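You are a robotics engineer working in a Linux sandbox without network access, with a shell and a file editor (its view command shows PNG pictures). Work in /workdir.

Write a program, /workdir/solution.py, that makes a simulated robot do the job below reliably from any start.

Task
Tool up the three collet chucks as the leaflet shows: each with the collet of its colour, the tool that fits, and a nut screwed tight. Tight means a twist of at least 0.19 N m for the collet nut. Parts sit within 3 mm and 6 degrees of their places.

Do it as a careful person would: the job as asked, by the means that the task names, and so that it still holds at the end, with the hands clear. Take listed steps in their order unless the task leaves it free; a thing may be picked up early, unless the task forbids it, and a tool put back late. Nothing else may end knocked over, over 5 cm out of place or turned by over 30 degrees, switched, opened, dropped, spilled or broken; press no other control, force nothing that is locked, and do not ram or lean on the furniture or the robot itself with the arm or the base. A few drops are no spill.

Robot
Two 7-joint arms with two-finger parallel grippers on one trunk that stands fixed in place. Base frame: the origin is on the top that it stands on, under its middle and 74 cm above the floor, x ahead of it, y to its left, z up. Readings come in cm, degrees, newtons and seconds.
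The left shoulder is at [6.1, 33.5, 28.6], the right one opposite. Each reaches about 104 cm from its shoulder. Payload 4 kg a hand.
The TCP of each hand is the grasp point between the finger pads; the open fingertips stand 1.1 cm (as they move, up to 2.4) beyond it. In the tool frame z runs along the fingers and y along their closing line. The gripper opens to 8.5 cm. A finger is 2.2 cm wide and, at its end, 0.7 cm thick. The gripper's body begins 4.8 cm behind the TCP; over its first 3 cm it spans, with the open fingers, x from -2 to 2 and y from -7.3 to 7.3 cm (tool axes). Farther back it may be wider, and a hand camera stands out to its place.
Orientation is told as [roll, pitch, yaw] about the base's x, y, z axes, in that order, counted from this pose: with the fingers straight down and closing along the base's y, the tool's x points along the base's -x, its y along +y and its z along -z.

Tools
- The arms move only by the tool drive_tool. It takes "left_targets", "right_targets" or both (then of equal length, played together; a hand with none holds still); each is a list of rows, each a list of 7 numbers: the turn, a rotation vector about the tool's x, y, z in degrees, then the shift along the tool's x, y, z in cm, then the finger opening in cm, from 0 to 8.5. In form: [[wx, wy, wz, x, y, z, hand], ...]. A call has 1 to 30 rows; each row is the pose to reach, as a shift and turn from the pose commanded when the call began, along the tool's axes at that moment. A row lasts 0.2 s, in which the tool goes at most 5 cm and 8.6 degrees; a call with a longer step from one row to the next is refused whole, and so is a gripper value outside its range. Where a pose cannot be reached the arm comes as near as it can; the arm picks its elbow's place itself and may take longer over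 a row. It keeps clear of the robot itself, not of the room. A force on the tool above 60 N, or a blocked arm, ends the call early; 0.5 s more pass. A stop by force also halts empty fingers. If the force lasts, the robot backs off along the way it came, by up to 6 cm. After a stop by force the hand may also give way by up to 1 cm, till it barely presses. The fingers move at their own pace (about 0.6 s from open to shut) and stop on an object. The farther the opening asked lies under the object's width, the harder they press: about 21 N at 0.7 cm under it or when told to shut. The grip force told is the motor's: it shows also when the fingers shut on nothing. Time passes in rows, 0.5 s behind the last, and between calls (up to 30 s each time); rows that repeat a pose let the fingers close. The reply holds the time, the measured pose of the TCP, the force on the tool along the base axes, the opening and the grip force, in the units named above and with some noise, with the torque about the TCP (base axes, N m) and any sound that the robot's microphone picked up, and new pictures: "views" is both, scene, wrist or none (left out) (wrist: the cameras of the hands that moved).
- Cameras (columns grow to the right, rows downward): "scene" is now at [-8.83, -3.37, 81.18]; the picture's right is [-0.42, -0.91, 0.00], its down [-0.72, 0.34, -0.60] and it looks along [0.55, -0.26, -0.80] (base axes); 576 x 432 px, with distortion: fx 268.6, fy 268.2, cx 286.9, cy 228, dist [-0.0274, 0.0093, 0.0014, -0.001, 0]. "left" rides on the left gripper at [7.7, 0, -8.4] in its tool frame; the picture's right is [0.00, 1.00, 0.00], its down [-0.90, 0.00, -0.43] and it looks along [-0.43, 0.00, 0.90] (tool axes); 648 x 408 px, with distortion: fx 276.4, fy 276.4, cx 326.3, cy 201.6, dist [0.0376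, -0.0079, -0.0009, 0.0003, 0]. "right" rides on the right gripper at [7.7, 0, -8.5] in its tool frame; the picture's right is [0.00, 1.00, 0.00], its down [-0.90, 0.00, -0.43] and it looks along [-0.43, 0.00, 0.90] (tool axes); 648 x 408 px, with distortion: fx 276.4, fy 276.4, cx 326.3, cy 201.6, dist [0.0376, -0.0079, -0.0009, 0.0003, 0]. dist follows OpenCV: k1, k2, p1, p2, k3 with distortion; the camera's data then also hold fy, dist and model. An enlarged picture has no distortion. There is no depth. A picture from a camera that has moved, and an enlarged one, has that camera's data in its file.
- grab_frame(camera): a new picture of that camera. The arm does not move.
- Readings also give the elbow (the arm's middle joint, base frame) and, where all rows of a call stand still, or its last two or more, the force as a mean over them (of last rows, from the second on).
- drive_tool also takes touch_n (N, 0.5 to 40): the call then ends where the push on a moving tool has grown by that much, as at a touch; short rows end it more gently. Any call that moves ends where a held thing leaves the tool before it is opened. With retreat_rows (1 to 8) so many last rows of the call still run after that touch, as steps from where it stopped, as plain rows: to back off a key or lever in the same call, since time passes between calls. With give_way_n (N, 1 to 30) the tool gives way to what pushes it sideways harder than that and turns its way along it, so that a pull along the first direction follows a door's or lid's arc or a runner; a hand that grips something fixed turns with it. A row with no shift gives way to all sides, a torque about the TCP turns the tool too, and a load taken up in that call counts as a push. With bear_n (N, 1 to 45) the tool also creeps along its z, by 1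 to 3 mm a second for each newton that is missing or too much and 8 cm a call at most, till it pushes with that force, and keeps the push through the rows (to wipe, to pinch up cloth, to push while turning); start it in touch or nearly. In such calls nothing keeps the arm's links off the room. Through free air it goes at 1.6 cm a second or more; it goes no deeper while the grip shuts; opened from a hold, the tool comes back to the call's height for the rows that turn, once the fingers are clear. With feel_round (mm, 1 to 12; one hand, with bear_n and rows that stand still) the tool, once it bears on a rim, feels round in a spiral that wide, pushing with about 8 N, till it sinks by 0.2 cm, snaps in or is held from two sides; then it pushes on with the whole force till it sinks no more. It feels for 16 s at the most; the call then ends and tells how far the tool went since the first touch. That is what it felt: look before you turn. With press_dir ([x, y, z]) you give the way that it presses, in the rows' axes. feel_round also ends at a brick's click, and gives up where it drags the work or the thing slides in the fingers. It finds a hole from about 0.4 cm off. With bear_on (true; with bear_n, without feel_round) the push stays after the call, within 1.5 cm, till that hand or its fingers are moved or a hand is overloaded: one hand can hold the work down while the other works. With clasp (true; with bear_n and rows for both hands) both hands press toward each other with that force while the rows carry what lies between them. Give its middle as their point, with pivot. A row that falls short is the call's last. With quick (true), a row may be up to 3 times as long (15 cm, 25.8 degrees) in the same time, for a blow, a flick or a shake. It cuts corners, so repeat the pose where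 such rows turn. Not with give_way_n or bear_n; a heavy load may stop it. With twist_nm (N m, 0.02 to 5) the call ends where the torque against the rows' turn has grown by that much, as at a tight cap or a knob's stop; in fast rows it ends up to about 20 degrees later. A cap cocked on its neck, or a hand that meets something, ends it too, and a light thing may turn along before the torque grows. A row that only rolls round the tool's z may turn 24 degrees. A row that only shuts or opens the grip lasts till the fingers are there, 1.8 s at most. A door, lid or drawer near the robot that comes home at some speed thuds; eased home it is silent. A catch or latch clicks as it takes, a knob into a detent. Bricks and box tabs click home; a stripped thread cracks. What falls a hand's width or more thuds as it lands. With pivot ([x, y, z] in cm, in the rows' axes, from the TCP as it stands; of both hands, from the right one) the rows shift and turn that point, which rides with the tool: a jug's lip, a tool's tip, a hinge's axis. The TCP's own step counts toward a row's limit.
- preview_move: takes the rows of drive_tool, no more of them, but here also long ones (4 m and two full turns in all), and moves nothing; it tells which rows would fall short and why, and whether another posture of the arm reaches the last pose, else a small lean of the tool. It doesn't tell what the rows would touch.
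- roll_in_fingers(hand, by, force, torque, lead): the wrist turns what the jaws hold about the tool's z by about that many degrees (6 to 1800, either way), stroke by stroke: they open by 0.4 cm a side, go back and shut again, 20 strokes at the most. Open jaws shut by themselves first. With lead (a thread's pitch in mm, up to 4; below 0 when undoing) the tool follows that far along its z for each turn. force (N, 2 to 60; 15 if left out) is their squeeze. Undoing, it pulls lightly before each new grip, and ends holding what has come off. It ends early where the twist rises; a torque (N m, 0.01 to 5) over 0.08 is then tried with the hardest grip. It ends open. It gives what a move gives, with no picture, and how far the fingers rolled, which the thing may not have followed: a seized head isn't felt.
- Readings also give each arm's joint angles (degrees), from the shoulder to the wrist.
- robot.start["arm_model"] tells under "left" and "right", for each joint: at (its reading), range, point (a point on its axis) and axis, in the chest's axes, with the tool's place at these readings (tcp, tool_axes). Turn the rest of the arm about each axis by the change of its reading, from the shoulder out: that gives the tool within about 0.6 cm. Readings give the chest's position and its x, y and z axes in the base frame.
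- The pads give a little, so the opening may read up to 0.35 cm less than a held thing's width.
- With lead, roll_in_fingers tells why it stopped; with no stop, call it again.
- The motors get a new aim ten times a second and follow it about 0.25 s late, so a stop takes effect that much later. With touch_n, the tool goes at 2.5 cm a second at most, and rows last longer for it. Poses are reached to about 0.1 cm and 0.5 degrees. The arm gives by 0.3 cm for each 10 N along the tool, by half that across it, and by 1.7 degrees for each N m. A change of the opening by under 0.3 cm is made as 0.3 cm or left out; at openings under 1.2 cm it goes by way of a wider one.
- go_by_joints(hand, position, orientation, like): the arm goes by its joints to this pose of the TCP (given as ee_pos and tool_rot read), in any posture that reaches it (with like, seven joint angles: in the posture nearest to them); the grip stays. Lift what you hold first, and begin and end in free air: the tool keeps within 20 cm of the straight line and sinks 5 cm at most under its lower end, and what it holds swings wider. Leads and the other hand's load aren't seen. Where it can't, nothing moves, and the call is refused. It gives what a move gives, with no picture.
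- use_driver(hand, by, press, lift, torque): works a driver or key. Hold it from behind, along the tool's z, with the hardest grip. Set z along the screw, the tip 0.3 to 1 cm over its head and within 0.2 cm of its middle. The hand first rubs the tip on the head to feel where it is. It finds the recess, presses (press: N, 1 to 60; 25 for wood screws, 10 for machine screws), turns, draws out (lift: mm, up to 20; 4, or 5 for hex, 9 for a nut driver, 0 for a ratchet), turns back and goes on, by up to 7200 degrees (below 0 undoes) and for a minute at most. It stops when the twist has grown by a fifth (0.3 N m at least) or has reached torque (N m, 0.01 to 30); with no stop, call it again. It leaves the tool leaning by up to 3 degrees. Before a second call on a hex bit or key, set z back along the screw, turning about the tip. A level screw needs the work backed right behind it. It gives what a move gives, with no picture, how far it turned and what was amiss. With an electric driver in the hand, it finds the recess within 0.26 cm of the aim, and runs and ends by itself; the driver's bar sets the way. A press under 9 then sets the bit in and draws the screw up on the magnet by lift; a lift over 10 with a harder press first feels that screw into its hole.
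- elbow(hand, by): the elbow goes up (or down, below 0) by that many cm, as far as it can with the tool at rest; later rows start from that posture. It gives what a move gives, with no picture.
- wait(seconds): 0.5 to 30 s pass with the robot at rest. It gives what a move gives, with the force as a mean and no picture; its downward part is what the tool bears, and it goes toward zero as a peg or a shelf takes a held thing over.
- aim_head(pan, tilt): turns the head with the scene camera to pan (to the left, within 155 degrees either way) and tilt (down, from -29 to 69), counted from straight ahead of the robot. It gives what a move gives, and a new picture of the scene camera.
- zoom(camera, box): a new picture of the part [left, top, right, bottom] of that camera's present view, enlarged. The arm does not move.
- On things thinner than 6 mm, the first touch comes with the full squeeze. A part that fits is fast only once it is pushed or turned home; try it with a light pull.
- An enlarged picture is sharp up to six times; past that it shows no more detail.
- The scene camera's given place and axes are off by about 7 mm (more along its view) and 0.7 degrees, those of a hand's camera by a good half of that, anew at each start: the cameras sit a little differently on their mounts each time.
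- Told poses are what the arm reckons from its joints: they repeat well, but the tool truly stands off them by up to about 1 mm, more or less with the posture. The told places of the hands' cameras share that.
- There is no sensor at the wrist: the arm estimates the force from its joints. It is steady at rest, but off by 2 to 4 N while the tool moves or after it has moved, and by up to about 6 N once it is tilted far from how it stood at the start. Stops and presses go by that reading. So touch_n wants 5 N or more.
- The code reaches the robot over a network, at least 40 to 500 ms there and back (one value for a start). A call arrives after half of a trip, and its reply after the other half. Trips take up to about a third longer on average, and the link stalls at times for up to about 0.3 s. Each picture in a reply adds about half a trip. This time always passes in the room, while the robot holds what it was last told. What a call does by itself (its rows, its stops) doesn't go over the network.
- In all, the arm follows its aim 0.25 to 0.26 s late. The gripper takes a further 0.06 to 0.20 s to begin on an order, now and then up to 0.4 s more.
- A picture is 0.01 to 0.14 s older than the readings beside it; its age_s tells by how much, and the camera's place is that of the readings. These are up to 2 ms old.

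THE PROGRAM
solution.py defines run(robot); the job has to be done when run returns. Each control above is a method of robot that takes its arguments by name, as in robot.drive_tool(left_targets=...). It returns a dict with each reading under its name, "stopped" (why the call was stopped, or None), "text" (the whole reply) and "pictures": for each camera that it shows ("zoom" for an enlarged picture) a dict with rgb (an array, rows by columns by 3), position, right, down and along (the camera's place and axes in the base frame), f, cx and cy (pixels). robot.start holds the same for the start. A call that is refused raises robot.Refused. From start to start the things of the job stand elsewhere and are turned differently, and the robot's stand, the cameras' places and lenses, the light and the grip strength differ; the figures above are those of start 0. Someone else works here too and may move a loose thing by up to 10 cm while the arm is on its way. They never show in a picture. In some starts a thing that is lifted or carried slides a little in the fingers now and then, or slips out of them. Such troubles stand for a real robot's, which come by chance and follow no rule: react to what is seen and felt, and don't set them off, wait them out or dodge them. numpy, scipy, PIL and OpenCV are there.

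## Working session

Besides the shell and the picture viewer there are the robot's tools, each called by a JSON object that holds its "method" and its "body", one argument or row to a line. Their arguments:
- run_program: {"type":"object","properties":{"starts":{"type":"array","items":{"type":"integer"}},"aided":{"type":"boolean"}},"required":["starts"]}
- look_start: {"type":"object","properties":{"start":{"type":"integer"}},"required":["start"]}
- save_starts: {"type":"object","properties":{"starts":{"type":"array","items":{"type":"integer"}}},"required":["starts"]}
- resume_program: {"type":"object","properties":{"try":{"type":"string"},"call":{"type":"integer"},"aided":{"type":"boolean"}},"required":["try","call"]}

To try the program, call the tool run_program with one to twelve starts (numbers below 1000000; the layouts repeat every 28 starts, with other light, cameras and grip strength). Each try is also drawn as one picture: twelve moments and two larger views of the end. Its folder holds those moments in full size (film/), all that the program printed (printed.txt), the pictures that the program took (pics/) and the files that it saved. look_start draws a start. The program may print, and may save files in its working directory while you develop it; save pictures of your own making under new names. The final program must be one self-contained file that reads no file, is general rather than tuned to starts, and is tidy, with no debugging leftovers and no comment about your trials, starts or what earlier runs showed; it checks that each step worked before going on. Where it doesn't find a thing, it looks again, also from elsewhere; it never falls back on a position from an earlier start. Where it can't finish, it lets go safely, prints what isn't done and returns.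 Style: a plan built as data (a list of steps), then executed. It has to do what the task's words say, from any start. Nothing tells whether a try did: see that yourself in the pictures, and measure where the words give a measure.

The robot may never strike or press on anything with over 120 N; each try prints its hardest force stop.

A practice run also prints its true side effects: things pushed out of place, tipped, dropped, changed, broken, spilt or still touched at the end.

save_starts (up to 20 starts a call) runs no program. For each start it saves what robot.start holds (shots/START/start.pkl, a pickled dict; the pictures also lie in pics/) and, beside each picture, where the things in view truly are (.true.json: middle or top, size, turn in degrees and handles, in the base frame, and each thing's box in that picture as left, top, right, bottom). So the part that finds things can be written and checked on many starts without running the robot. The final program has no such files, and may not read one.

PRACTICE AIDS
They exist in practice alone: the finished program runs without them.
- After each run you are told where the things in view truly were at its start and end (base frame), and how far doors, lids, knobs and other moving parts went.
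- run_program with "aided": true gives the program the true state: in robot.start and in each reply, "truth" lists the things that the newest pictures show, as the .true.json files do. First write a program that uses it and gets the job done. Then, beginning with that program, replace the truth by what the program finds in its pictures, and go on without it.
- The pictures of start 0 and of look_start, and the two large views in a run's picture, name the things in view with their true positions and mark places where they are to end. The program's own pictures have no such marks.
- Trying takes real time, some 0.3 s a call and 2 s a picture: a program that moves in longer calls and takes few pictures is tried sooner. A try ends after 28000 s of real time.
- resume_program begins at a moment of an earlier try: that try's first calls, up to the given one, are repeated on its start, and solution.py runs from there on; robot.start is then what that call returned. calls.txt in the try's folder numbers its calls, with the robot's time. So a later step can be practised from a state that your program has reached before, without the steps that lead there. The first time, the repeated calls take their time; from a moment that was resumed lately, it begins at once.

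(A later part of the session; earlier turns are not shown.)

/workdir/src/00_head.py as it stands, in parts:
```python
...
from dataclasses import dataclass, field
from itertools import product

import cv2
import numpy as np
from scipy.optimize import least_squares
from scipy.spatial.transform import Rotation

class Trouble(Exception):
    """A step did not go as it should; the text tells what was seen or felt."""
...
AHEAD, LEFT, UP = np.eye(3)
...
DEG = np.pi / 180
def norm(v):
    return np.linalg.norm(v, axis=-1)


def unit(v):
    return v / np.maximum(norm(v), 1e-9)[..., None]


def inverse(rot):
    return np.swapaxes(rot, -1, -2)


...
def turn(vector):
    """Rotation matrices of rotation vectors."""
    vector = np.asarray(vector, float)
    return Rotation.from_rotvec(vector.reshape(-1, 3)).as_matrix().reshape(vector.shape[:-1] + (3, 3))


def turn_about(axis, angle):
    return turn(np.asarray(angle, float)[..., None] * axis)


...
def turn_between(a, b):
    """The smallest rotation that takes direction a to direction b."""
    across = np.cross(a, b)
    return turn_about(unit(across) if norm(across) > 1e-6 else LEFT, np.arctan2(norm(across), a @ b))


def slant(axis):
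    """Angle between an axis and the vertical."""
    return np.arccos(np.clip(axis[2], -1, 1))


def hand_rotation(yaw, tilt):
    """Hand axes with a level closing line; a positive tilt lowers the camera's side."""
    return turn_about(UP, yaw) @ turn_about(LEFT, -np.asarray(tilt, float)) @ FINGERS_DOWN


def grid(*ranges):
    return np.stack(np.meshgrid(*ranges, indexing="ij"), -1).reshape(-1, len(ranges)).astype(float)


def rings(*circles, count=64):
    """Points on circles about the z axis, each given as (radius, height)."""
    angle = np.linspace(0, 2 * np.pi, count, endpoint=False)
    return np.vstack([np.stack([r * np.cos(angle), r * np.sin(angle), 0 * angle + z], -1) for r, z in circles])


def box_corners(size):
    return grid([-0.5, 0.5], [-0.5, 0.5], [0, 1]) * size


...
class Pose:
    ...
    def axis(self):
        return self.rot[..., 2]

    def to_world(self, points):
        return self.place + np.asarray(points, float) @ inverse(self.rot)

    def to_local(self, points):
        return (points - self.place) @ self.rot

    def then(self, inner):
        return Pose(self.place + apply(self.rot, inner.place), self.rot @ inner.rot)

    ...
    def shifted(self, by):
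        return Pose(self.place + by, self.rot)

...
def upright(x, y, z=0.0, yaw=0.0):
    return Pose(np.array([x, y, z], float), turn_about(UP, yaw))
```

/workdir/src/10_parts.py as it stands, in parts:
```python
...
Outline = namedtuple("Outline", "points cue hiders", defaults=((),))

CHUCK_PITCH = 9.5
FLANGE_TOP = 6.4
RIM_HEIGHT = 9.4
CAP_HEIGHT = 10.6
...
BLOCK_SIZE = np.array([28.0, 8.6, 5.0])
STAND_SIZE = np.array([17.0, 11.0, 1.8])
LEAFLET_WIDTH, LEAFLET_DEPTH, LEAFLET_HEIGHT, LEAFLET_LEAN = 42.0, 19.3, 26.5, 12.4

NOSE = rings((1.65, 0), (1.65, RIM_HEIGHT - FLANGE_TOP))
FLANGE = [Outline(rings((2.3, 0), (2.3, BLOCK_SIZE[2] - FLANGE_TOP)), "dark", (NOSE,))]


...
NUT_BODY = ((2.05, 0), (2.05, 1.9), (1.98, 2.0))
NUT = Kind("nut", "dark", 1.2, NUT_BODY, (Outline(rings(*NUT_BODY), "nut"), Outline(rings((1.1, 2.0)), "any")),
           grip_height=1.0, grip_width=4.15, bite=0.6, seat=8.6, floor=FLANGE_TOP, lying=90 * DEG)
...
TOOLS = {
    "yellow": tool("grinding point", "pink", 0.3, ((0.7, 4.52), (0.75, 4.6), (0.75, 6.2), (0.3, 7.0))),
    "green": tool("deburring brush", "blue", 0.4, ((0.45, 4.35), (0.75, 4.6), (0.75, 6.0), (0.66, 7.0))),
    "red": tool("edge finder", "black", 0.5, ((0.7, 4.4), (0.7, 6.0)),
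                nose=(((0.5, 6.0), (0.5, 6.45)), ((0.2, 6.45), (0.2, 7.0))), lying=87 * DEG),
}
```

View /workdir/pics/a.png

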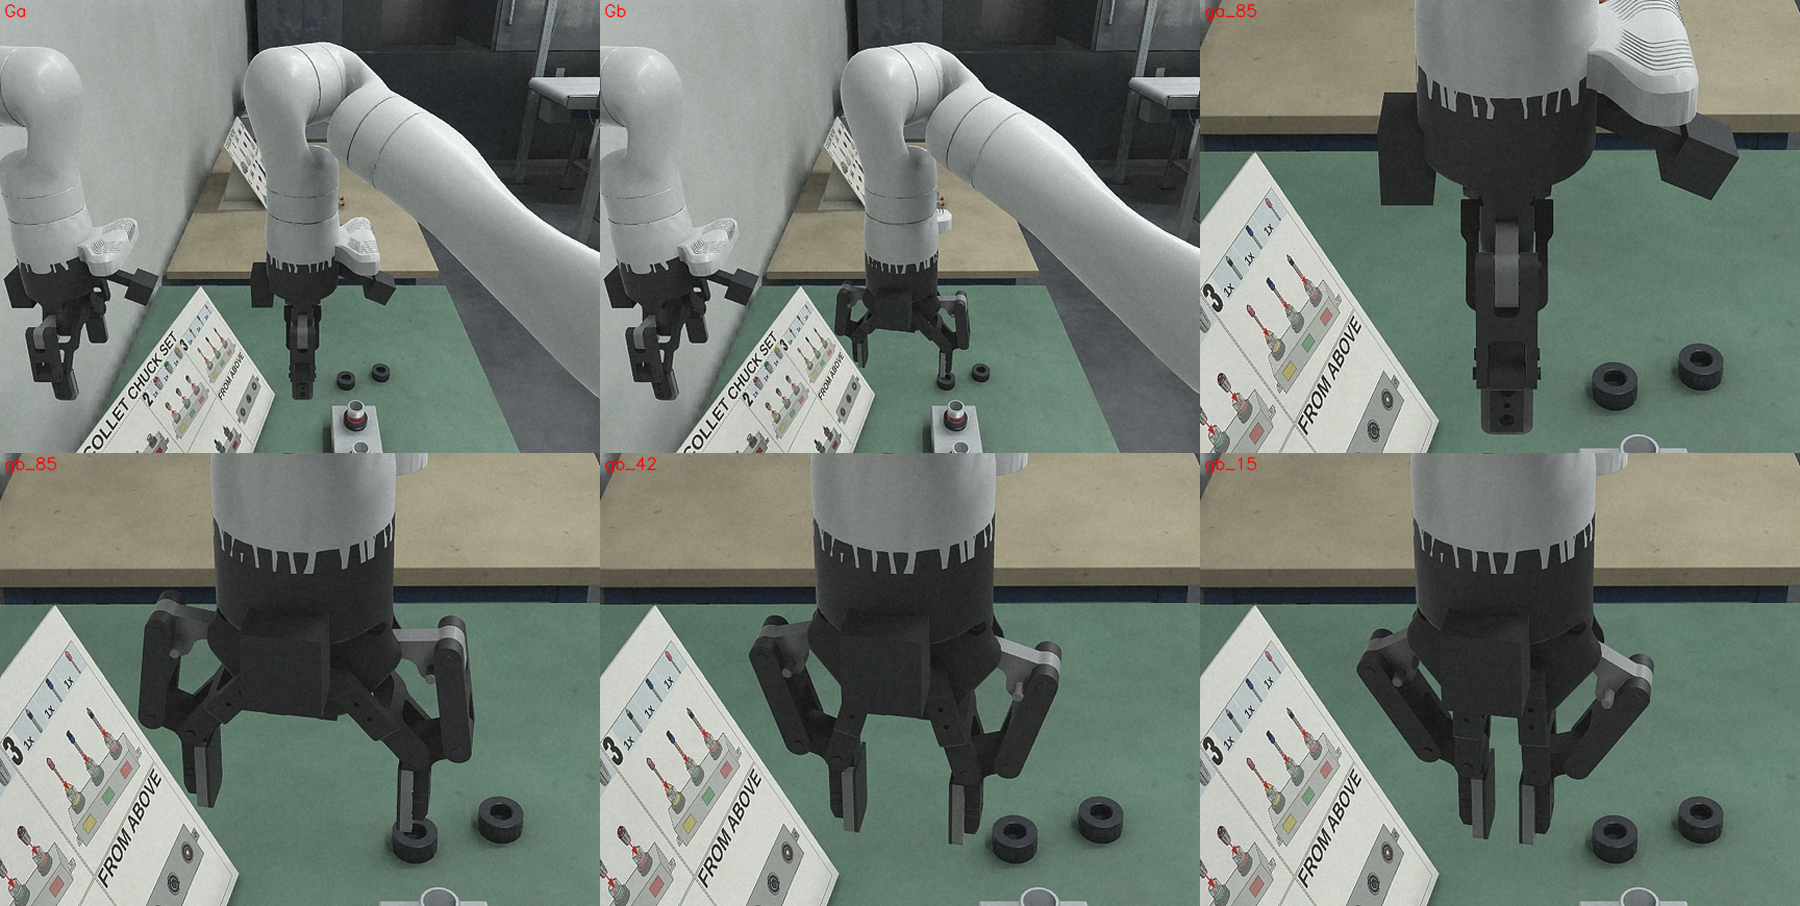

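```bash
cd /workdir; python3 - <<'E'
import re
s=open('src/00_head.py').read()
s=s.replace("from itertools import product\n","from itertools import permutations, product\n").replace("from scipy.spatial.transform","from scipy.spatial import ConvexHull\nfrom scipy.spatial.transform")
s=s.replace('''def hand_rotation(yaw, tilt):
    """Hand axes with a level closing line; a positive tilt lowers the camera's side."""''','''def heading(direction):
    return np.arctan2(direction[1], direction[0])


def ramp(value, low, high):
    return np.clip((value - low) / (high - low), 0, 1)


def hand_rotation(yaw, tilt):
    """Hand axes with a level closing line; a positive tilt lowers the camera's side."""''')
s=s.replace("np.arccos(np.clip(axis[2], -1, 1))","np.arccos(np.clip(axis[..., 2], -1, 1))")
s=s.replace("return self.place + np.asarray(points, float) @ inverse(self.rot)","return self.place + np.asarray(points, float) @ self.rot.T")
s=s.rstrip('\n')+'''


def hull(points, grown=0.0):
    """The planes that bound the convex hull of points, moved outward by grown."""
    return np.unique(ConvexHull(points).equations.round(5), axis=0) - [0, 0, 0, grown]


def hull_of_spheres(spheres):
    directions = unit(np.delete(grid([-1, 0, 1], [-1, 0, 1], [-1, 0, 1]), 13, 0))
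    along = unit(spheres[-1, :3] - spheres[0, :3])
    normals = directions @ turn_between(UP, along).T
    return np.c_[normals, -np.max(spheres[:, :3] @ normals.T + spheres[:, 3:], 0)]


class Solids:
    """Convex bodies, each given by its bounding planes."""

    def __init__(self, hulls):
        self.planes = np.vstack(hulls).astype(np.float32)
        self.first = np.cumsum([0] + [len(planes) for planes in hulls[:-1]])

    def _heights(self, points):
        return np.asarray(points, np.float32) @ self.planes[:, :3].T + self.planes[:, 3]

    def distances(self, points):
        """From each point to each body; never more than the true distance."""
        return np.maximum.reduceat(self._heights(points), self.first, -1)

    def hide(self, eye, points):
        """Whether a body stands between the eye and each point."""
        at_eye = self._heights(eye)
        fall = at_eye - self._heights(points) - 0.1
        share = at_eye / np.where(np.abs(fall) < 1e-6, 1e-6, fall)
        enter = np.maximum.reduceat(np.where(fall > -1e-6, share, 0), self.first, -1)
        leave = np.minimum.reduceat(np.where(fall > -1e-6, 1, share), self.first, -1)
        return np.any(np.maximum(enter, 0) < np.minimum(leave, 1), -1)


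'''
open('src/00_head.py','w').write(s)
E
cat > src/20_vision.py <<'E'
# ---------------------------------------------------------------------------------- vision

def told_pose(picture):
    axes = np.array([picture["right"], picture["down"], picture["along"]], float).T
    return Pose(np.array(picture["position"], float), Rotation.from_matrix(axes).as_matrix())


class Camera:
    """A pinhole at its told pose, which is corrected by the error of its mount as far as that is known."""

    def __init__(self, picture, told, mount_error):
        self.focal = np.array([picture["f"], picture.get("fy", picture["f"])], float)
        self.centre = np.array([picture["cx"], picture["cy"]], float)
        self.size = np.array(picture["rgb"].shape[1::-1])
        self.told = told
        self.correct(mount_error)

    def correct(self, mount_error):
        self.pose = self.told.then(Pose(mount_error[:3], turn(mount_error[3:])))

    def project(self, points):
        local = self.pose.to_local(points)
        return self.centre + self.focal * local[..., :2] / np.maximum(local[..., 2:], 0.5)

    def shows(self, pixels, border=0):
        return np.all((pixels >= border) & (pixels <= self.size - 1 - border), -1)

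    def pixels_per_cm(self, points):
        return self.focal[0] / np.maximum(norm(points - self.pose.place), 1.0)

    def at_height(self, point, z):
        """Where the line of sight through a point has that height."""
        sight = point - self.pose.place
        return point + sight * (z - point[2]) / min(sight[2], -1e-3)


class View(Camera):
    """One picture, without distortion."""

    def __init__(self, picture, mount_error):
        super().__init__(picture, told_pose(picture), mount_error)
        rgb = np.ascontiguousarray(picture["rgb"])
        if picture.get("dist") is not None:
            lens = np.diag([*self.focal, 1.0])
            lens[:2, 2] = self.centre
            maps = cv2.initUndistortRectifyMap(lens, np.array(picture["dist"], float), None, lens,
                                               rgb.shape[1::-1], cv2.CV_32FC1)
            rgb = cv2.remap(rgb, *maps, cv2.INTER_LINEAR, borderMode=cv2.BORDER_REPLICATE)
        self.rgb = cv2.GaussianBlur(rgb.astype(np.float32), (0, 0), 1.0)
        self.layers = {}

    def layer(self, name):
        if name not in self.layers:
            make = self._membership if name.startswith("is ") else self._cue
            self.layers[name] = np.asarray(make(name), np.float32)
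        return self.layers[name]

    def _cue(self, name):
        """A picture that steps by about one at the edge of a thing."""
        r, g, b = np.moveaxis(self.rgb, -1, 0)
        return {"yellow": lambda: (np.minimum(r, g) - b) / 70,
                "green": lambda: (g - r) / 45,
                "red": lambda: (r - g) / 70,
                "pink": lambda: (r - g) / 55,
                "blue": lambda: (b - r) / 55,
                "dark": lambda: -g / 50,
                "plain": lambda: (r + b - 2 * g) / 25,
                "any": lambda: self.rgb / 45}[name]()

    def _membership(self, name):
        """From zero to one, how well each pixel fits a colour."""
        r, g, b = np.moveaxis(self.rgb, -1, 0)
        over_red, over_blue = np.log((g + 6) / (r + 6)), np.log((g + 6) / (b + 6))
        green, cool = over_red + over_blue, over_red - over_blue
        tinted = ramp(np.abs(cool), 0.35, 0.5)
        bench = ramp(green, 0.13, 0.21) * ramp(green, 0.7, 0.55) * (1 - tinted)
        light = g / (np.median(g[bench > 0.5]) if np.mean(bench > 0.5) > 0.03 else 115.0)
        dark = ramp(light, 0.5, 0.38)
        return {"is bench": lambda: bench * (1 - dark),
                "is dark": lambda: (np.maximum(dark, ramp(green, 0.14, 0.06) * ramp(light, 0.85, 0.65))
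                                    * (1 - tinted) * ramp(green, 0.7, 0.55)),
                "is pale": lambda: ramp(green, 0.2, 0.12) * ramp(np.abs(cool), 0.35, 0.25) * ramp(light, 0.6, 0.9),
                "is yellow": lambda: (ramp(over_blue, 0.35, 0.55) * ramp(over_red, 0.12, 0.04)
                                      * ramp(over_red, -0.55, -0.4)),
                "is green": lambda: ramp(green, 0.6, 0.8) * ramp(over_red, 0.3, 0.42) * ramp(over_blue, 0.1, 0.2),
                "is red": lambda: ramp(over_red, -0.55, -0.8) * ramp(over_blue, 0.4, 0.3),
                "is pink": lambda: (ramp(over_red, -0.18, -0.3) * ramp(over_red, -0.9, -0.7)
                                    * ramp(over_blue, 0.12, 0.02)),
                "is blue": lambda: ramp(cool, 0.4, 0.6) * ramp(over_blue, -0.05, -0.2)}[name]()

    def sample(self, name, pixels):
        """A layer at pixels of any shape: the nearest value for many, interpolated for few."""
        layer = self.layer(name)
        if not 0 < pixels.size < 40000:
            column, row = np.moveaxis(np.clip(np.rint(pixels), 0, self.size - 1).astype(np.int32), -1, 0)
            return layer[row, column]
        values = cv2.remap(layer, pixels.reshape(1, -1, 2).astype(np.float32), None, cv2.INTER_LINEAR,
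                           borderMode=cv2.BORDER_REPLICATE)
        return values.reshape(pixels.shape[:-1] + layer.shape[2:])

    def silhouette(self, points):
        """The convex hull of points in the picture: its corners' indices and pixels, its sides' normals."""
        pixels = self.project(points)
        index = cv2.convexHull(pixels.astype(np.float32), returnPoints=False)[:, 0]
        corners = pixels[index]
        side = np.roll(corners, -1, 0) - corners
        normals = unit(np.stack([side[:, 1], -side[:, 0]], -1))
        return index, corners, normals * np.sign(np.sum(normals * (corners - corners.mean(0))))


def trace(view, outline, pose, solids, count=80):
    """Evenly spread visible points of an outline: in its own frame, as pixels, and their normals."""
    index, corners, normals = view.silhouette(pose.to_world(outline.points))
    length = norm(np.roll(corners, -1, 0) - corners)
    ends = np.cumsum(length)
    along = (np.arange(count) + 0.5) / count * ends[-1]
    side = np.searchsorted(ends, along)
    share = ((ends[side] - along) / length[side])[:, None]
    points = share * outline.points[index][side] + (1 - share) * outline.points[np.roll(index, -1)][side]
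    pixels = view.project(pose.to_world(points))
    visible = view.shows(pixels, 3) & ~solids.hide(view.pose.place, pose.to_world(points))
    for hider in outline.hiders:
        _, around, outward = view.silhouette(pose.to_world(hider))
        visible &= np.max(np.sum((pixels[:, None] - around) * outward, -1), 1) > 2
    return points[visible], pixels[visible], normals[side][visible]


def contrast(view, cue, pixels, normals, gap):
    """How much the cue falls across an edge, from gap pixels inside to gap pixels outside."""
    step = view.sample(cue, pixels - gap * normals) - view.sample(cue, pixels + gap * normals)
    return norm(step) / 1.7 if cue == "any" else step


def find_edges(view, cue, pixels, normals, reach):
    """Along each normal, the offset of the clearest edge within reach, and its strength."""
    offsets = np.linspace(-reach, reach, 25)
    places = pixels[:, None] + offsets[:, None] * normals[:, None]
    strength = contrast(view, cue, places, normals[:, None], max(1.5, reach / 8))
    rows = np.arange(len(pixels))
    peak = (strength[:, 1:-1] >= strength[:, :-2]) & (strength[:, 1:-1] > strength[:, 2:])
    rank = peak * np.tanh(2 * strength[:, 1:-1]) * (1 - 0.5 * np.abs(offsets[1:-1]) / reach)
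    best = 1 + np.argmax(rank, 1)
    before, top, after = (strength[rows, best + k] for k in (-1, 0, 1))
    between = np.clip(0.5 * (before - after) / np.minimum(before - 2 * top + after, -1e-6), -1, 1)
    return offsets[best] + between * (offsets[1] - offsets[0]), np.where(rank.max(1) > 0, top, 0)


def slide(view, outlines, pose, shifts, solids):
    """The score of that one of the shifts which best lays the outlines on edges, and the pose after it."""
    middle = pose.to_world(outlines[0].points.mean(0))
    moves = view.project(middle + shifts) - view.project(middle)
    gap = max(1.5, 0.12 * view.pixels_per_cm(middle))
    score = np.zeros(len(shifts))
    for number, outline in enumerate(outlines):
        _, pixels, normals = trace(view, outline, pose, solids, count=40)
        step = contrast(view, outline.cue, pixels + moves[:, None], normals, gap)
        score += np.tanh(1.5 * step).sum(1) / max(len(pixels), 16) * (0.4 if number else 1)
    return score.max(), pose.shifted(shifts[np.argmax(score)])


def level_shifts(reach, step=0.12):
    steps = np.arange(-reach, reach + step / 2, step)
    shifts = grid(steps, steps, [0])
    return shifts[norm(shifts) <= reach + step / 2]


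def fit(view, outlines, pose, spread, solids, reach=0.25, axes=np.eye(3)):
    """Lay outlines on the picture's edges, which are sought up to reach (cm) away.

    spread tells how far the pose may be off: three shifts along the axes and three turns about them.
    Returns the pose and, for each outline, the share of its visible part that was found.
    """
    spread = np.asarray(spread, float)
    pivot = outlines[0].points.mean(0)
    first, change = pose, np.zeros(6)

    def moved(by):
        shift, spin = (by * spread).reshape(2, 3) @ axes.T
        rot = turn(spin) @ first.rot
        return Pose(first.to_world(pivot) + shift - rot @ pivot, rot)

    for narrowing in (1, 0.6, 0.35, 0.2, 0.1, 0.1):
        window = max(4.0, narrowing * reach * view.pixels_per_cm(pose.to_world(pivot)))
        nudged = [moved(change + 1e-3 * step) for step in np.eye(6)]
        rows = []
        for number, outline in enumerate(outlines):
            points, pixels, normals = trace(view, outline, pose, solids)
            offset, strength = find_edges(view, outline.cue, pixels, normals, window)
            slopes = np.sum(([view.project(p.to_world(points)) for p in nudged] - pixels) * normals, -1).T / 1e-3
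            rows.append((slopes * 4 / window, offset * 4 / window, ramp(strength, 0.06, 0.25), 0 * offset + number))
        slopes, gaps, weights, owners = map(np.concatenate, zip(*rows))
        step = np.zeros(6)
        for tolerance in (6, 3, 2, 1.5):
            trust = weights / (1 + ((gaps - slopes @ step) / tolerance) ** 2) ** 2 / 6
            step = np.linalg.solve(slopes.T * trust @ slopes + np.eye(6), slopes.T * trust @ gaps - change)
        change = change + step
        pose = moved(change)
    found = (weights > 0.5) & (np.abs(gaps - slopes @ step) < 1.8)
    return pose, [found[owners == n].sum() / max(np.sum(owners == n), 25) for n in range(len(outlines))]


def match_template(view, template, places, facing=None):
    """The score and level pose at which a template's points best meet the colours that they ask for.

    facing is a point that has to lie in front of it, on the side of its -y.
    """
    def best_of(places, yaws):
        scores = np.zeros((len(yaws), len(places)))
        for score, rot in zip(scores, turn_about(UP, yaws)):
            for layer, points in template:
                pixels = view.project(places[:, None] + points @ rot.T)
                score += np.mean(view.sample(layer, pixels) * view.shows(pixels), 1) / len(template)
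            if facing is not None:
                score *= (facing - places) @ rot[:, 1] < 0
        i, j = np.unravel_index(np.argmax(scores), scores.shape)
        return scores[i, j], places[j], yaws[i]

    _, place, yaw = best_of(places, np.arange(0, 360, 6) * DEG)
    score, place, yaw = best_of(place + level_shifts(2.5, 0.25), yaw + np.arange(-6, 7) * DEG)
    return score, upright(*place, yaw)


def border(size, margin, height, count=7):
    """Points along a rectangle that lies margin outside one of that size."""
    x, y = size[:2] / 2 + margin
    return np.vstack([grid(np.linspace(-x, x, count), [-y, y], [height]), grid([-x, x], [-y / 2, 0, y / 2], [height])])


def leaflet_face(across, up):
    """Points of the leaflet's face, by their shares of its half width and of its height."""
    return grid(across, up) @ [[LEAFLET_WIDTH / 2, 0, 0], [0, LEAFLET_LEAN, LEAFLET_HEIGHT]]


BLOCK_TEMPLATE = [
    ("is pale", border(BLOCK_SIZE, -0.9, BLOCK_SIZE[2])),
    ("is dark", (CHUCK_ROW[:, None] + rings((2.0, -0.4), count=8)).reshape(-1, 3)),
    ("is bench", border(BLOCK_SIZE, 2.0, BLOCK_SIZE[2] / 2))]
STAND_TEMPLATE = [
    ("is pale", np.vstack([border(STAND_SIZE, -0.9, STAND_SIZE[2]), grid([-3, 3], [-3, 0, 3], [STAND_SIZE[2]])])),
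    ("is bench", border(STAND_SIZE, 1.4, STAND_SIZE[2] / 2))]
LEAFLET_TEMPLATE = [
    ("is pale", leaflet_face(np.linspace(-0.94, 0.94, 9), [0.07])),
    ("is pale", leaflet_face([-0.94, 0, 0.94], [0.25, 0.5, 0.75, 0.92])),
    ("is bench", grid(np.linspace(-0.5, 0.5, 9) * LEAFLET_WIDTH, [-1.8], [0])),
    ("is bench", grid([-LEAFLET_WIDTH / 2 - 2, LEAFLET_WIDTH / 2 + 2], [0, 1.5, 3], [0]))]


E
python3 - <<'E'
s=open('/workdir/src/10_parts.py').read()
s=s.replace("CHUCK_PITCH = 9.5\nFLANGE_TOP = 6.4\n","FLANGE_TOP = 6.4\n")
s=s.replace("26.5, 12.4\n","26.5, 15.0\nLEAFLET_SHAPE = np.array([[x, y, z] for x in (-LEAFLET_WIDTH / 2, LEAFLET_WIDTH / 2) for y, z in (\n    (0, 0), (0, 0.5), (LEAFLET_LEAN - 0.2, LEAFLET_HEIGHT), (LEAFLET_LEAN + 0.2, LEAFLET_HEIGHT), (LEAFLET_DEPTH, 0))])\nSTAND_HOLE_FLOOR = 0.4\n")
s=s.replace('''NOSE = rings((1.65, 0), (1.65, RIM_HEIGHT - FLANGE_TOP))
FLANGE = [Outline(rings((2.3, 0), (2.3, BLOCK_SIZE[2] - FLANGE_TOP)), "dark", (NOSE,))]
''','''# A chuck's place is the middle of the top of its dark flange.
CHUCK_ROW = grid([-9.5, 0, 9.5], [0], [FLANGE_TOP])
NOSE_PROFILE = ((1.65, 0), (1.65, RIM_HEIGHT - FLANGE_TOP))
FLANGE_PROFILE = ((2.3, 0), (2.3, BLOCK_SIZE[2] - FLANGE_TOP))
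FLANGE = [Outline(rings(*FLANGE_PROFILE), "dark", (rings(*NOSE_PROFILE),))]
BAND = rings((1.65, 0.75))
''')
s=s.replace('"edge finder", "black"','"edge finder", "dark"').replace('Outline(rings(*NUT_BODY), "nut")','Outline(rings(*NUT_BODY), "dark")')
open('/workdir/src/10_parts.py','w').write(s.rstrip('\n')+'\n\n\n')
E
cat > src/30_world.py <<'E'
# ------------------------------------------------------------------------ what is on the bench

@dataclass(eq=False)
class Part:
    kind: Kind
    pose: Pose

    @property
    def points(self):
        return self.pose.to_world(rings(*self.kind.profile, count=12))

    @property
    def middle(self):
        return self.pose.to_world([0, 0, self.kind.length / 2])


@dataclass(eq=False)
class Chuck:
    colour: str
    place: np.ndarray
    parts: list = field(default_factory=list)

    @property
    def top(self):
        return max([RIM_HEIGHT] + [part.points[:, 2].max() for part in self.parts])

    def at(self, z):
        return np.append(self.place[:2], z)


def within(pose, size, places, margin=0.0):
    return np.all(np.abs(pose.to_local(places)[..., :2]) <= size[:2] / 2 + margin, -1)


class World:
    """The bench and the things on it, as last seen."""

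    def __init__(self):
        self.bench = self.bench_size = self.block = self.stand = self.leaflet = None
        self.chucks, self.loose = [], []
        self.doubt = 3.0  # how far what the head camera tells may be off

    def map_fixtures(self, view):
        """Find the bench, the block, the tool stand and the leaflet in a picture of the whole bench."""
        xs, ys = np.arange(-30, 130, 1.5), np.arange(-90, 90, 1.5)
        places = grid(xs, ys, [0])
        pixels = view.project(places)
        green = ((view.sample("is bench", pixels) > 0.5) & view.shows(pixels)).reshape(len(xs), -1)
        green = ndimage.binary_opening(green, np.ones((3, 3)))
        labels = ndimage.label(green)[0]
        top = (green & (np.bincount(labels.ravel())[labels] > 150)).ravel()
        if not top.any():
            raise Trouble("the bench is not in view")
        middle, size, angle = cv2.minAreaRect(places[top, :2].astype(np.float32))
        self.bench, self.bench_size = upright(*middle, 0, angle * DEG), np.array(size)
        places = places[within(self.bench, self.bench_size, places, -2) & ndimage.binary_dilation(~green, iterations=2).ravel()]

        def matched(name, template, facing=None):
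            score, pose = match_template(view, template, places, facing)
            if score < 0.55:
                raise Trouble(f"the {name} is not in view")
            return pose

        def refined(pose, points):
            return fit(view, [Outline(points, "plain")], pose, [1, 1, 0, 0, 0, 0.05], Solids([BENCH_TOP]), 1.5)[0]

        block = matched("block", BLOCK_TEMPLATE)
        self.stand = refined(matched("tool stand", STAND_TEMPLATE), box_corners(STAND_SIZE))
        self.leaflet = refined(matched("leaflet", LEAFLET_TEMPLATE, block.place), LEAFLET_SHAPE)
        return block

    def place_block(self, block):
        self.block = block
        for chuck, place in zip(self.chucks, block.to_world(CHUCK_ROW)):
            chuck.place = place

    def wall(self):
        """A wall is taken to rise from that edge of the bench to which the leaflet turns its back."""
        sides = [(sign * self.bench.rot[:, i], self.bench_size[i] / 2) for i in (0, 1) for sign in (1, -1)]
        outward, half = max(sides, key=lambda side: side[0] @ self.leaflet.rot[:, 1] - side[1] / 100)
        return np.array([[*-outward, outward @ self.bench.place + half + 1.5 - self.doubt]])

    def hulls(self, without=(), cautious=False):
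        """The hulls of all things but the ones named; cautious ones allow for the head camera's error."""
        doubt = self.doubt if cautious else 0.0
        things = [("bench", BENCH_TOP), ("wall", self.wall()),
                  ("leaflet", hull(self.leaflet.to_world(LEAFLET_SHAPE), doubt)),
                  ("stand", hull(self.stand.to_world(box_corners(STAND_SIZE)))),
                  ("block", hull(self.block.to_world(box_corners(BLOCK_SIZE))))]
        things += [(chuck, hull(chuck.place + rings(*profile, count=12)))
                   for chuck in self.chucks for profile in (FLANGE_PROFILE, NOSE_PROFILE)]
        things += [(part, hull(part.points)) for part in self.loose + sum((c.parts for c in self.chucks), [])]
        return [planes for thing, planes in things if thing not in without]

    def surface(self, places):
        """The height of the top on which a thing at these places would rest."""
        return np.select([within(self.block, BLOCK_SIZE, places), within(self.stand, STAND_SIZE, places)],
                         [BLOCK_SIZE[2], STAND_SIZE[2]], 0.0)

    def cells(self, step, margin=0.0):
        """Places all over the bench, in rows."""
        x, y = (np.arange(-half, half, step) for half in self.bench_size / 2 + margin)
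        places = self.bench.to_world(grid(x, y, [0]))
        places[:, 2] = self.surface(places)
        return places.reshape(len(x), len(y), 3)


BENCH_TOP = np.array([[0.0, 0, 1, 0]])


def patches(view, kind, world, solids):
    """The middles of the patches of a kind's colour, at the height where it has that when it stands."""
    step = 0.4
    places = world.cells(step, margin=3) + (kind.mark_height - STAND_SIZE[2] * (kind in TOOLS.values())) * UP
    pixels = view.project(places)
    marked = view.shows(pixels) & (view.pixels_per_cm(places) > 5) & (view.sample("is " + kind.mark, pixels) > 0.5)
    marked[marked] = ~solids.hide(view.pose.place, places[marked])
    labels, count = ndimage.label(marked, np.ones((3, 3)))
    found = [places[labels == number] for number in range(1, count + 1)]
    return [patch.mean(0) for patch in found if 0.2 < len(patch) * step ** 2 / kind.radius ** 2 < 25]


def resting_poses(view, kind, spot, world, slanted, count):
    """How a part with its axis so slanted may rest, if its mark is seen at that spot."""
    for yaw, floor in product(np.arange(count) * 2 * np.pi / count, (0, STAND_HOLE_FLOOR, STAND_SIZE[2], BLOCK_SIZE[2])):
        rot = turn_about(UP, yaw) @ turn_about(LEFT, slanted)
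        mark = kind.mark_height * rot[:, 2]
        foot_height = floor - np.min(rings(*kind.profile, count=4) @ rot[2])
        pose = Pose(view.at_height(spot, foot_height + mark[2]) - mark, rot)
        surface = world.surface(Part(kind, pose).middle)
        in_hole = (floor, surface, slanted) == (STAND_HOLE_FLOOR, STAND_SIZE[2], 0) and kind is not NUT
        if in_hole or floor == surface and (slanted or kind not in TOOLS.values()):
            yield pose


def settle(view, kind, pose, solids):
    """Fit a resting part in a picture; returns its pose and how sure it is that the part is there."""
    pose, found = fit(view, kind.outlines, pose, [1, 1, 0, 0, 0, 0.2 * (slant(pose.axis) > 0.5)], solids)
    _, pixels, normals = trace(view, kind.outlines[0], pose, solids)
    inside = pixels - normals * 0.25 * view.pixels_per_cm(pose.place)
    colour = view.sample("is " + kind.mark, inside).sum() / max(len(inside), 25)
    return pose, min(found[0], 1.5 * colour) * (0.7 + 0.3 * ramp(found[1], 0.1, 0.6))


def recognise(view, kind, spot, world, solids):
    """The part whose mark is seen at that spot, standing or lying, and how sure that is."""
    best = 0.0, None
    for slanted, count in ((0, 1), (kind.lying, 16)):
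        guesses = [slide(view, kind.outlines, pose, level_shifts(kind.radius * 0.8, 0.16), solids)
                   for pose in resting_poses(view, kind, spot, world, slanted, count)]
        for score, pose in sorted(guesses, key=lambda guess: -guess[0])[:2]:
            if score > 0.35:
                pose, sure = settle(view, kind, pose, solids)
                if sure > best[0] + 0.03 and solids.distances(pose.to_world([0, 0, kind.mark_height])).min() > 0.3:
                    best = sure, Part(kind, pose)
        if best[0] > 0.85:
            break
    return best


def find_parts(view, kinds, world, solids):
    """(certainty, part) for the parts of these kinds in a picture."""
    found = [recognise(view, kind, spot, world, solids) for kind in kinds for spot in patches(view, kind, world, solids)]
    return [(sure, part) for sure, part in found if sure > 0.5]


E
sed -i 's/^from scipy.optimize/from scipy import ndimage\nfrom scipy.optimize/' src/00_head.py
cat > dev/t1.py <<'E'
import glob,pickle,json,time,sys
for f in sorted(glob.glob('src/*.py')): exec(compile(open(f).read(),f,'exec'))
np.set_printoptions(precision=2,suppress=True,linewidth=160)
L=lambda f: pickle.load(open(f,'rb'))
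NONE=Solids([BENCH_TOP])
def draw(view,outlines,pose,im=None,col=(0,0,255),solids=NONE):
    if im is None: im=np.ascontiguousarray(view.rgb[...,::-1].astype(np.uint8))
    for o in outlines:
        for p in trace(view,o,pose,solids)[1]: cv2.circle(im,tuple(int(x*16) for x in p),10,col,-1,cv2.LINE_AA,4)
    return im
E
cat > dev/t2.py <<'E'
exec(open('dev/t1.py').read())
ims=[]
for d in sorted(glob.glob('runs/011_*')):
    s=int(d.split('start')[1]); v=View(L(d+'/sc.pkl'),np.zeros(6)); t0=time.time()
    T={t['name']:t for t in json.load(open(f'shots/{s}/pics/000_scene.true.json'))['things']}
    w=World(); b=w.map_fixtures(v); im=None
    for pose,pts in ((b,box_corners(BLOCK_SIZE)),(w.stand,box_corners(STAND_SIZE)),(w.leaflet,LEAFLET_SHAPE)): im=draw(v,[Outline(pts,'plain')],pose,im)
    ims.append(im[60:400,60:516])
    c=w.leaflet.to_world([0,LEAFLET_DEPTH/2,0])
    print(s,w.bench_size,'%.1fs'%(time.time()-t0),b.place[:2],w.stand.place[:2],'leaf err',(c-T['leaflet']['centre'])[:2],T['leaflet']['yaw'],round(heading(w.leaflet.rot[:,0])/DEG),w.wall())
cv2.imwrite('pics/a.png',np.vstack([np.hstack(ims[i:i+4]) for i in range(0,12,4)]))
E
python3 dev/t2.py
```

```text
1 [132.  84.] 1.3s [ 58.5  -10.25] [ 30.95 -10.44] leaf err [ 0.86 -0.43] 10.0 10 [[-0.  -1.  -0.  40.5]]
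11 [ 84. 129.] 1.4s [21.25 -6.75] [21.05 21.47] leaf err [1.49 1.39] -102.0 -102 [[-1. -0. -0. 72.]]
12 [ 85.5 132. ] 1.4s [ 58.25 -10.5 ] [ 30.26 -10.81] leaf err [ 0.52 -0.28] -2.0 -3 [[-0.  -1.  -0.  40.5]]
13 [128.34  82.73] 1.6s [29.25 22.  ] [48.75 41.94] leaf err [-0.35 -0.38] -149.0 -149 [[-0.71  0.71  0.   55.78]]
15 [131.14  84.4 ] 1.5s [20.25  7.25] [21.01 35.82] leaf err [0.81 0.36] -102.0 -104 [[-1.    0.01  0.   71.47]]
2 [ 85.5 132. ] 1.4s [ 48.75 -10.  ] [ 20.72 -10.47] leaf err [ 0.49 -0.12] 3.0 3 [[-0. -1. -0. 42.]]
20 [ 84.  130.5] 1.4s [42.5  11.25] [71.38 11.75] leaf err [0.83 1.55] -173.0 -172 [[ 0.  1.  0. 39.]]
23 [ 84. 129.] 1.5s [18.75  1.  ] [18.6  29.04] leaf err [-1.48 -0.6 ] -92.0 -92 [[-1. -0. -0. 69.]]
25 [ 84.  124.5] 1.4s [41.   7.5] [69.32  7.2 ] leaf err [-0.55 -2.41] -161.0 -160 [[ 0.   1.   0.  43.5]]
6 [ 87.27 135.19] 1.4s [ 59.25 -10.75] [ 30.91 -10.39] leaf err [ 1.45 -0.41] 14.0 12 [[-0.02 -1.   -0.   42.72]]
7 [ 84. 129.] 1.4s [47.5  -9.75] [ 19.96 -10.01] leaf err [-0.04 -0.04] 8.0 8 [[-0.  -1.  -0.  40.5]]
9 [ 82.5 129. ] 1.3s [57.  -9.5] [29.83 -9.89] leaf err [-0.48  0.07] 12.0 12 [[-0.  -1.  -0.  40.5]]
```

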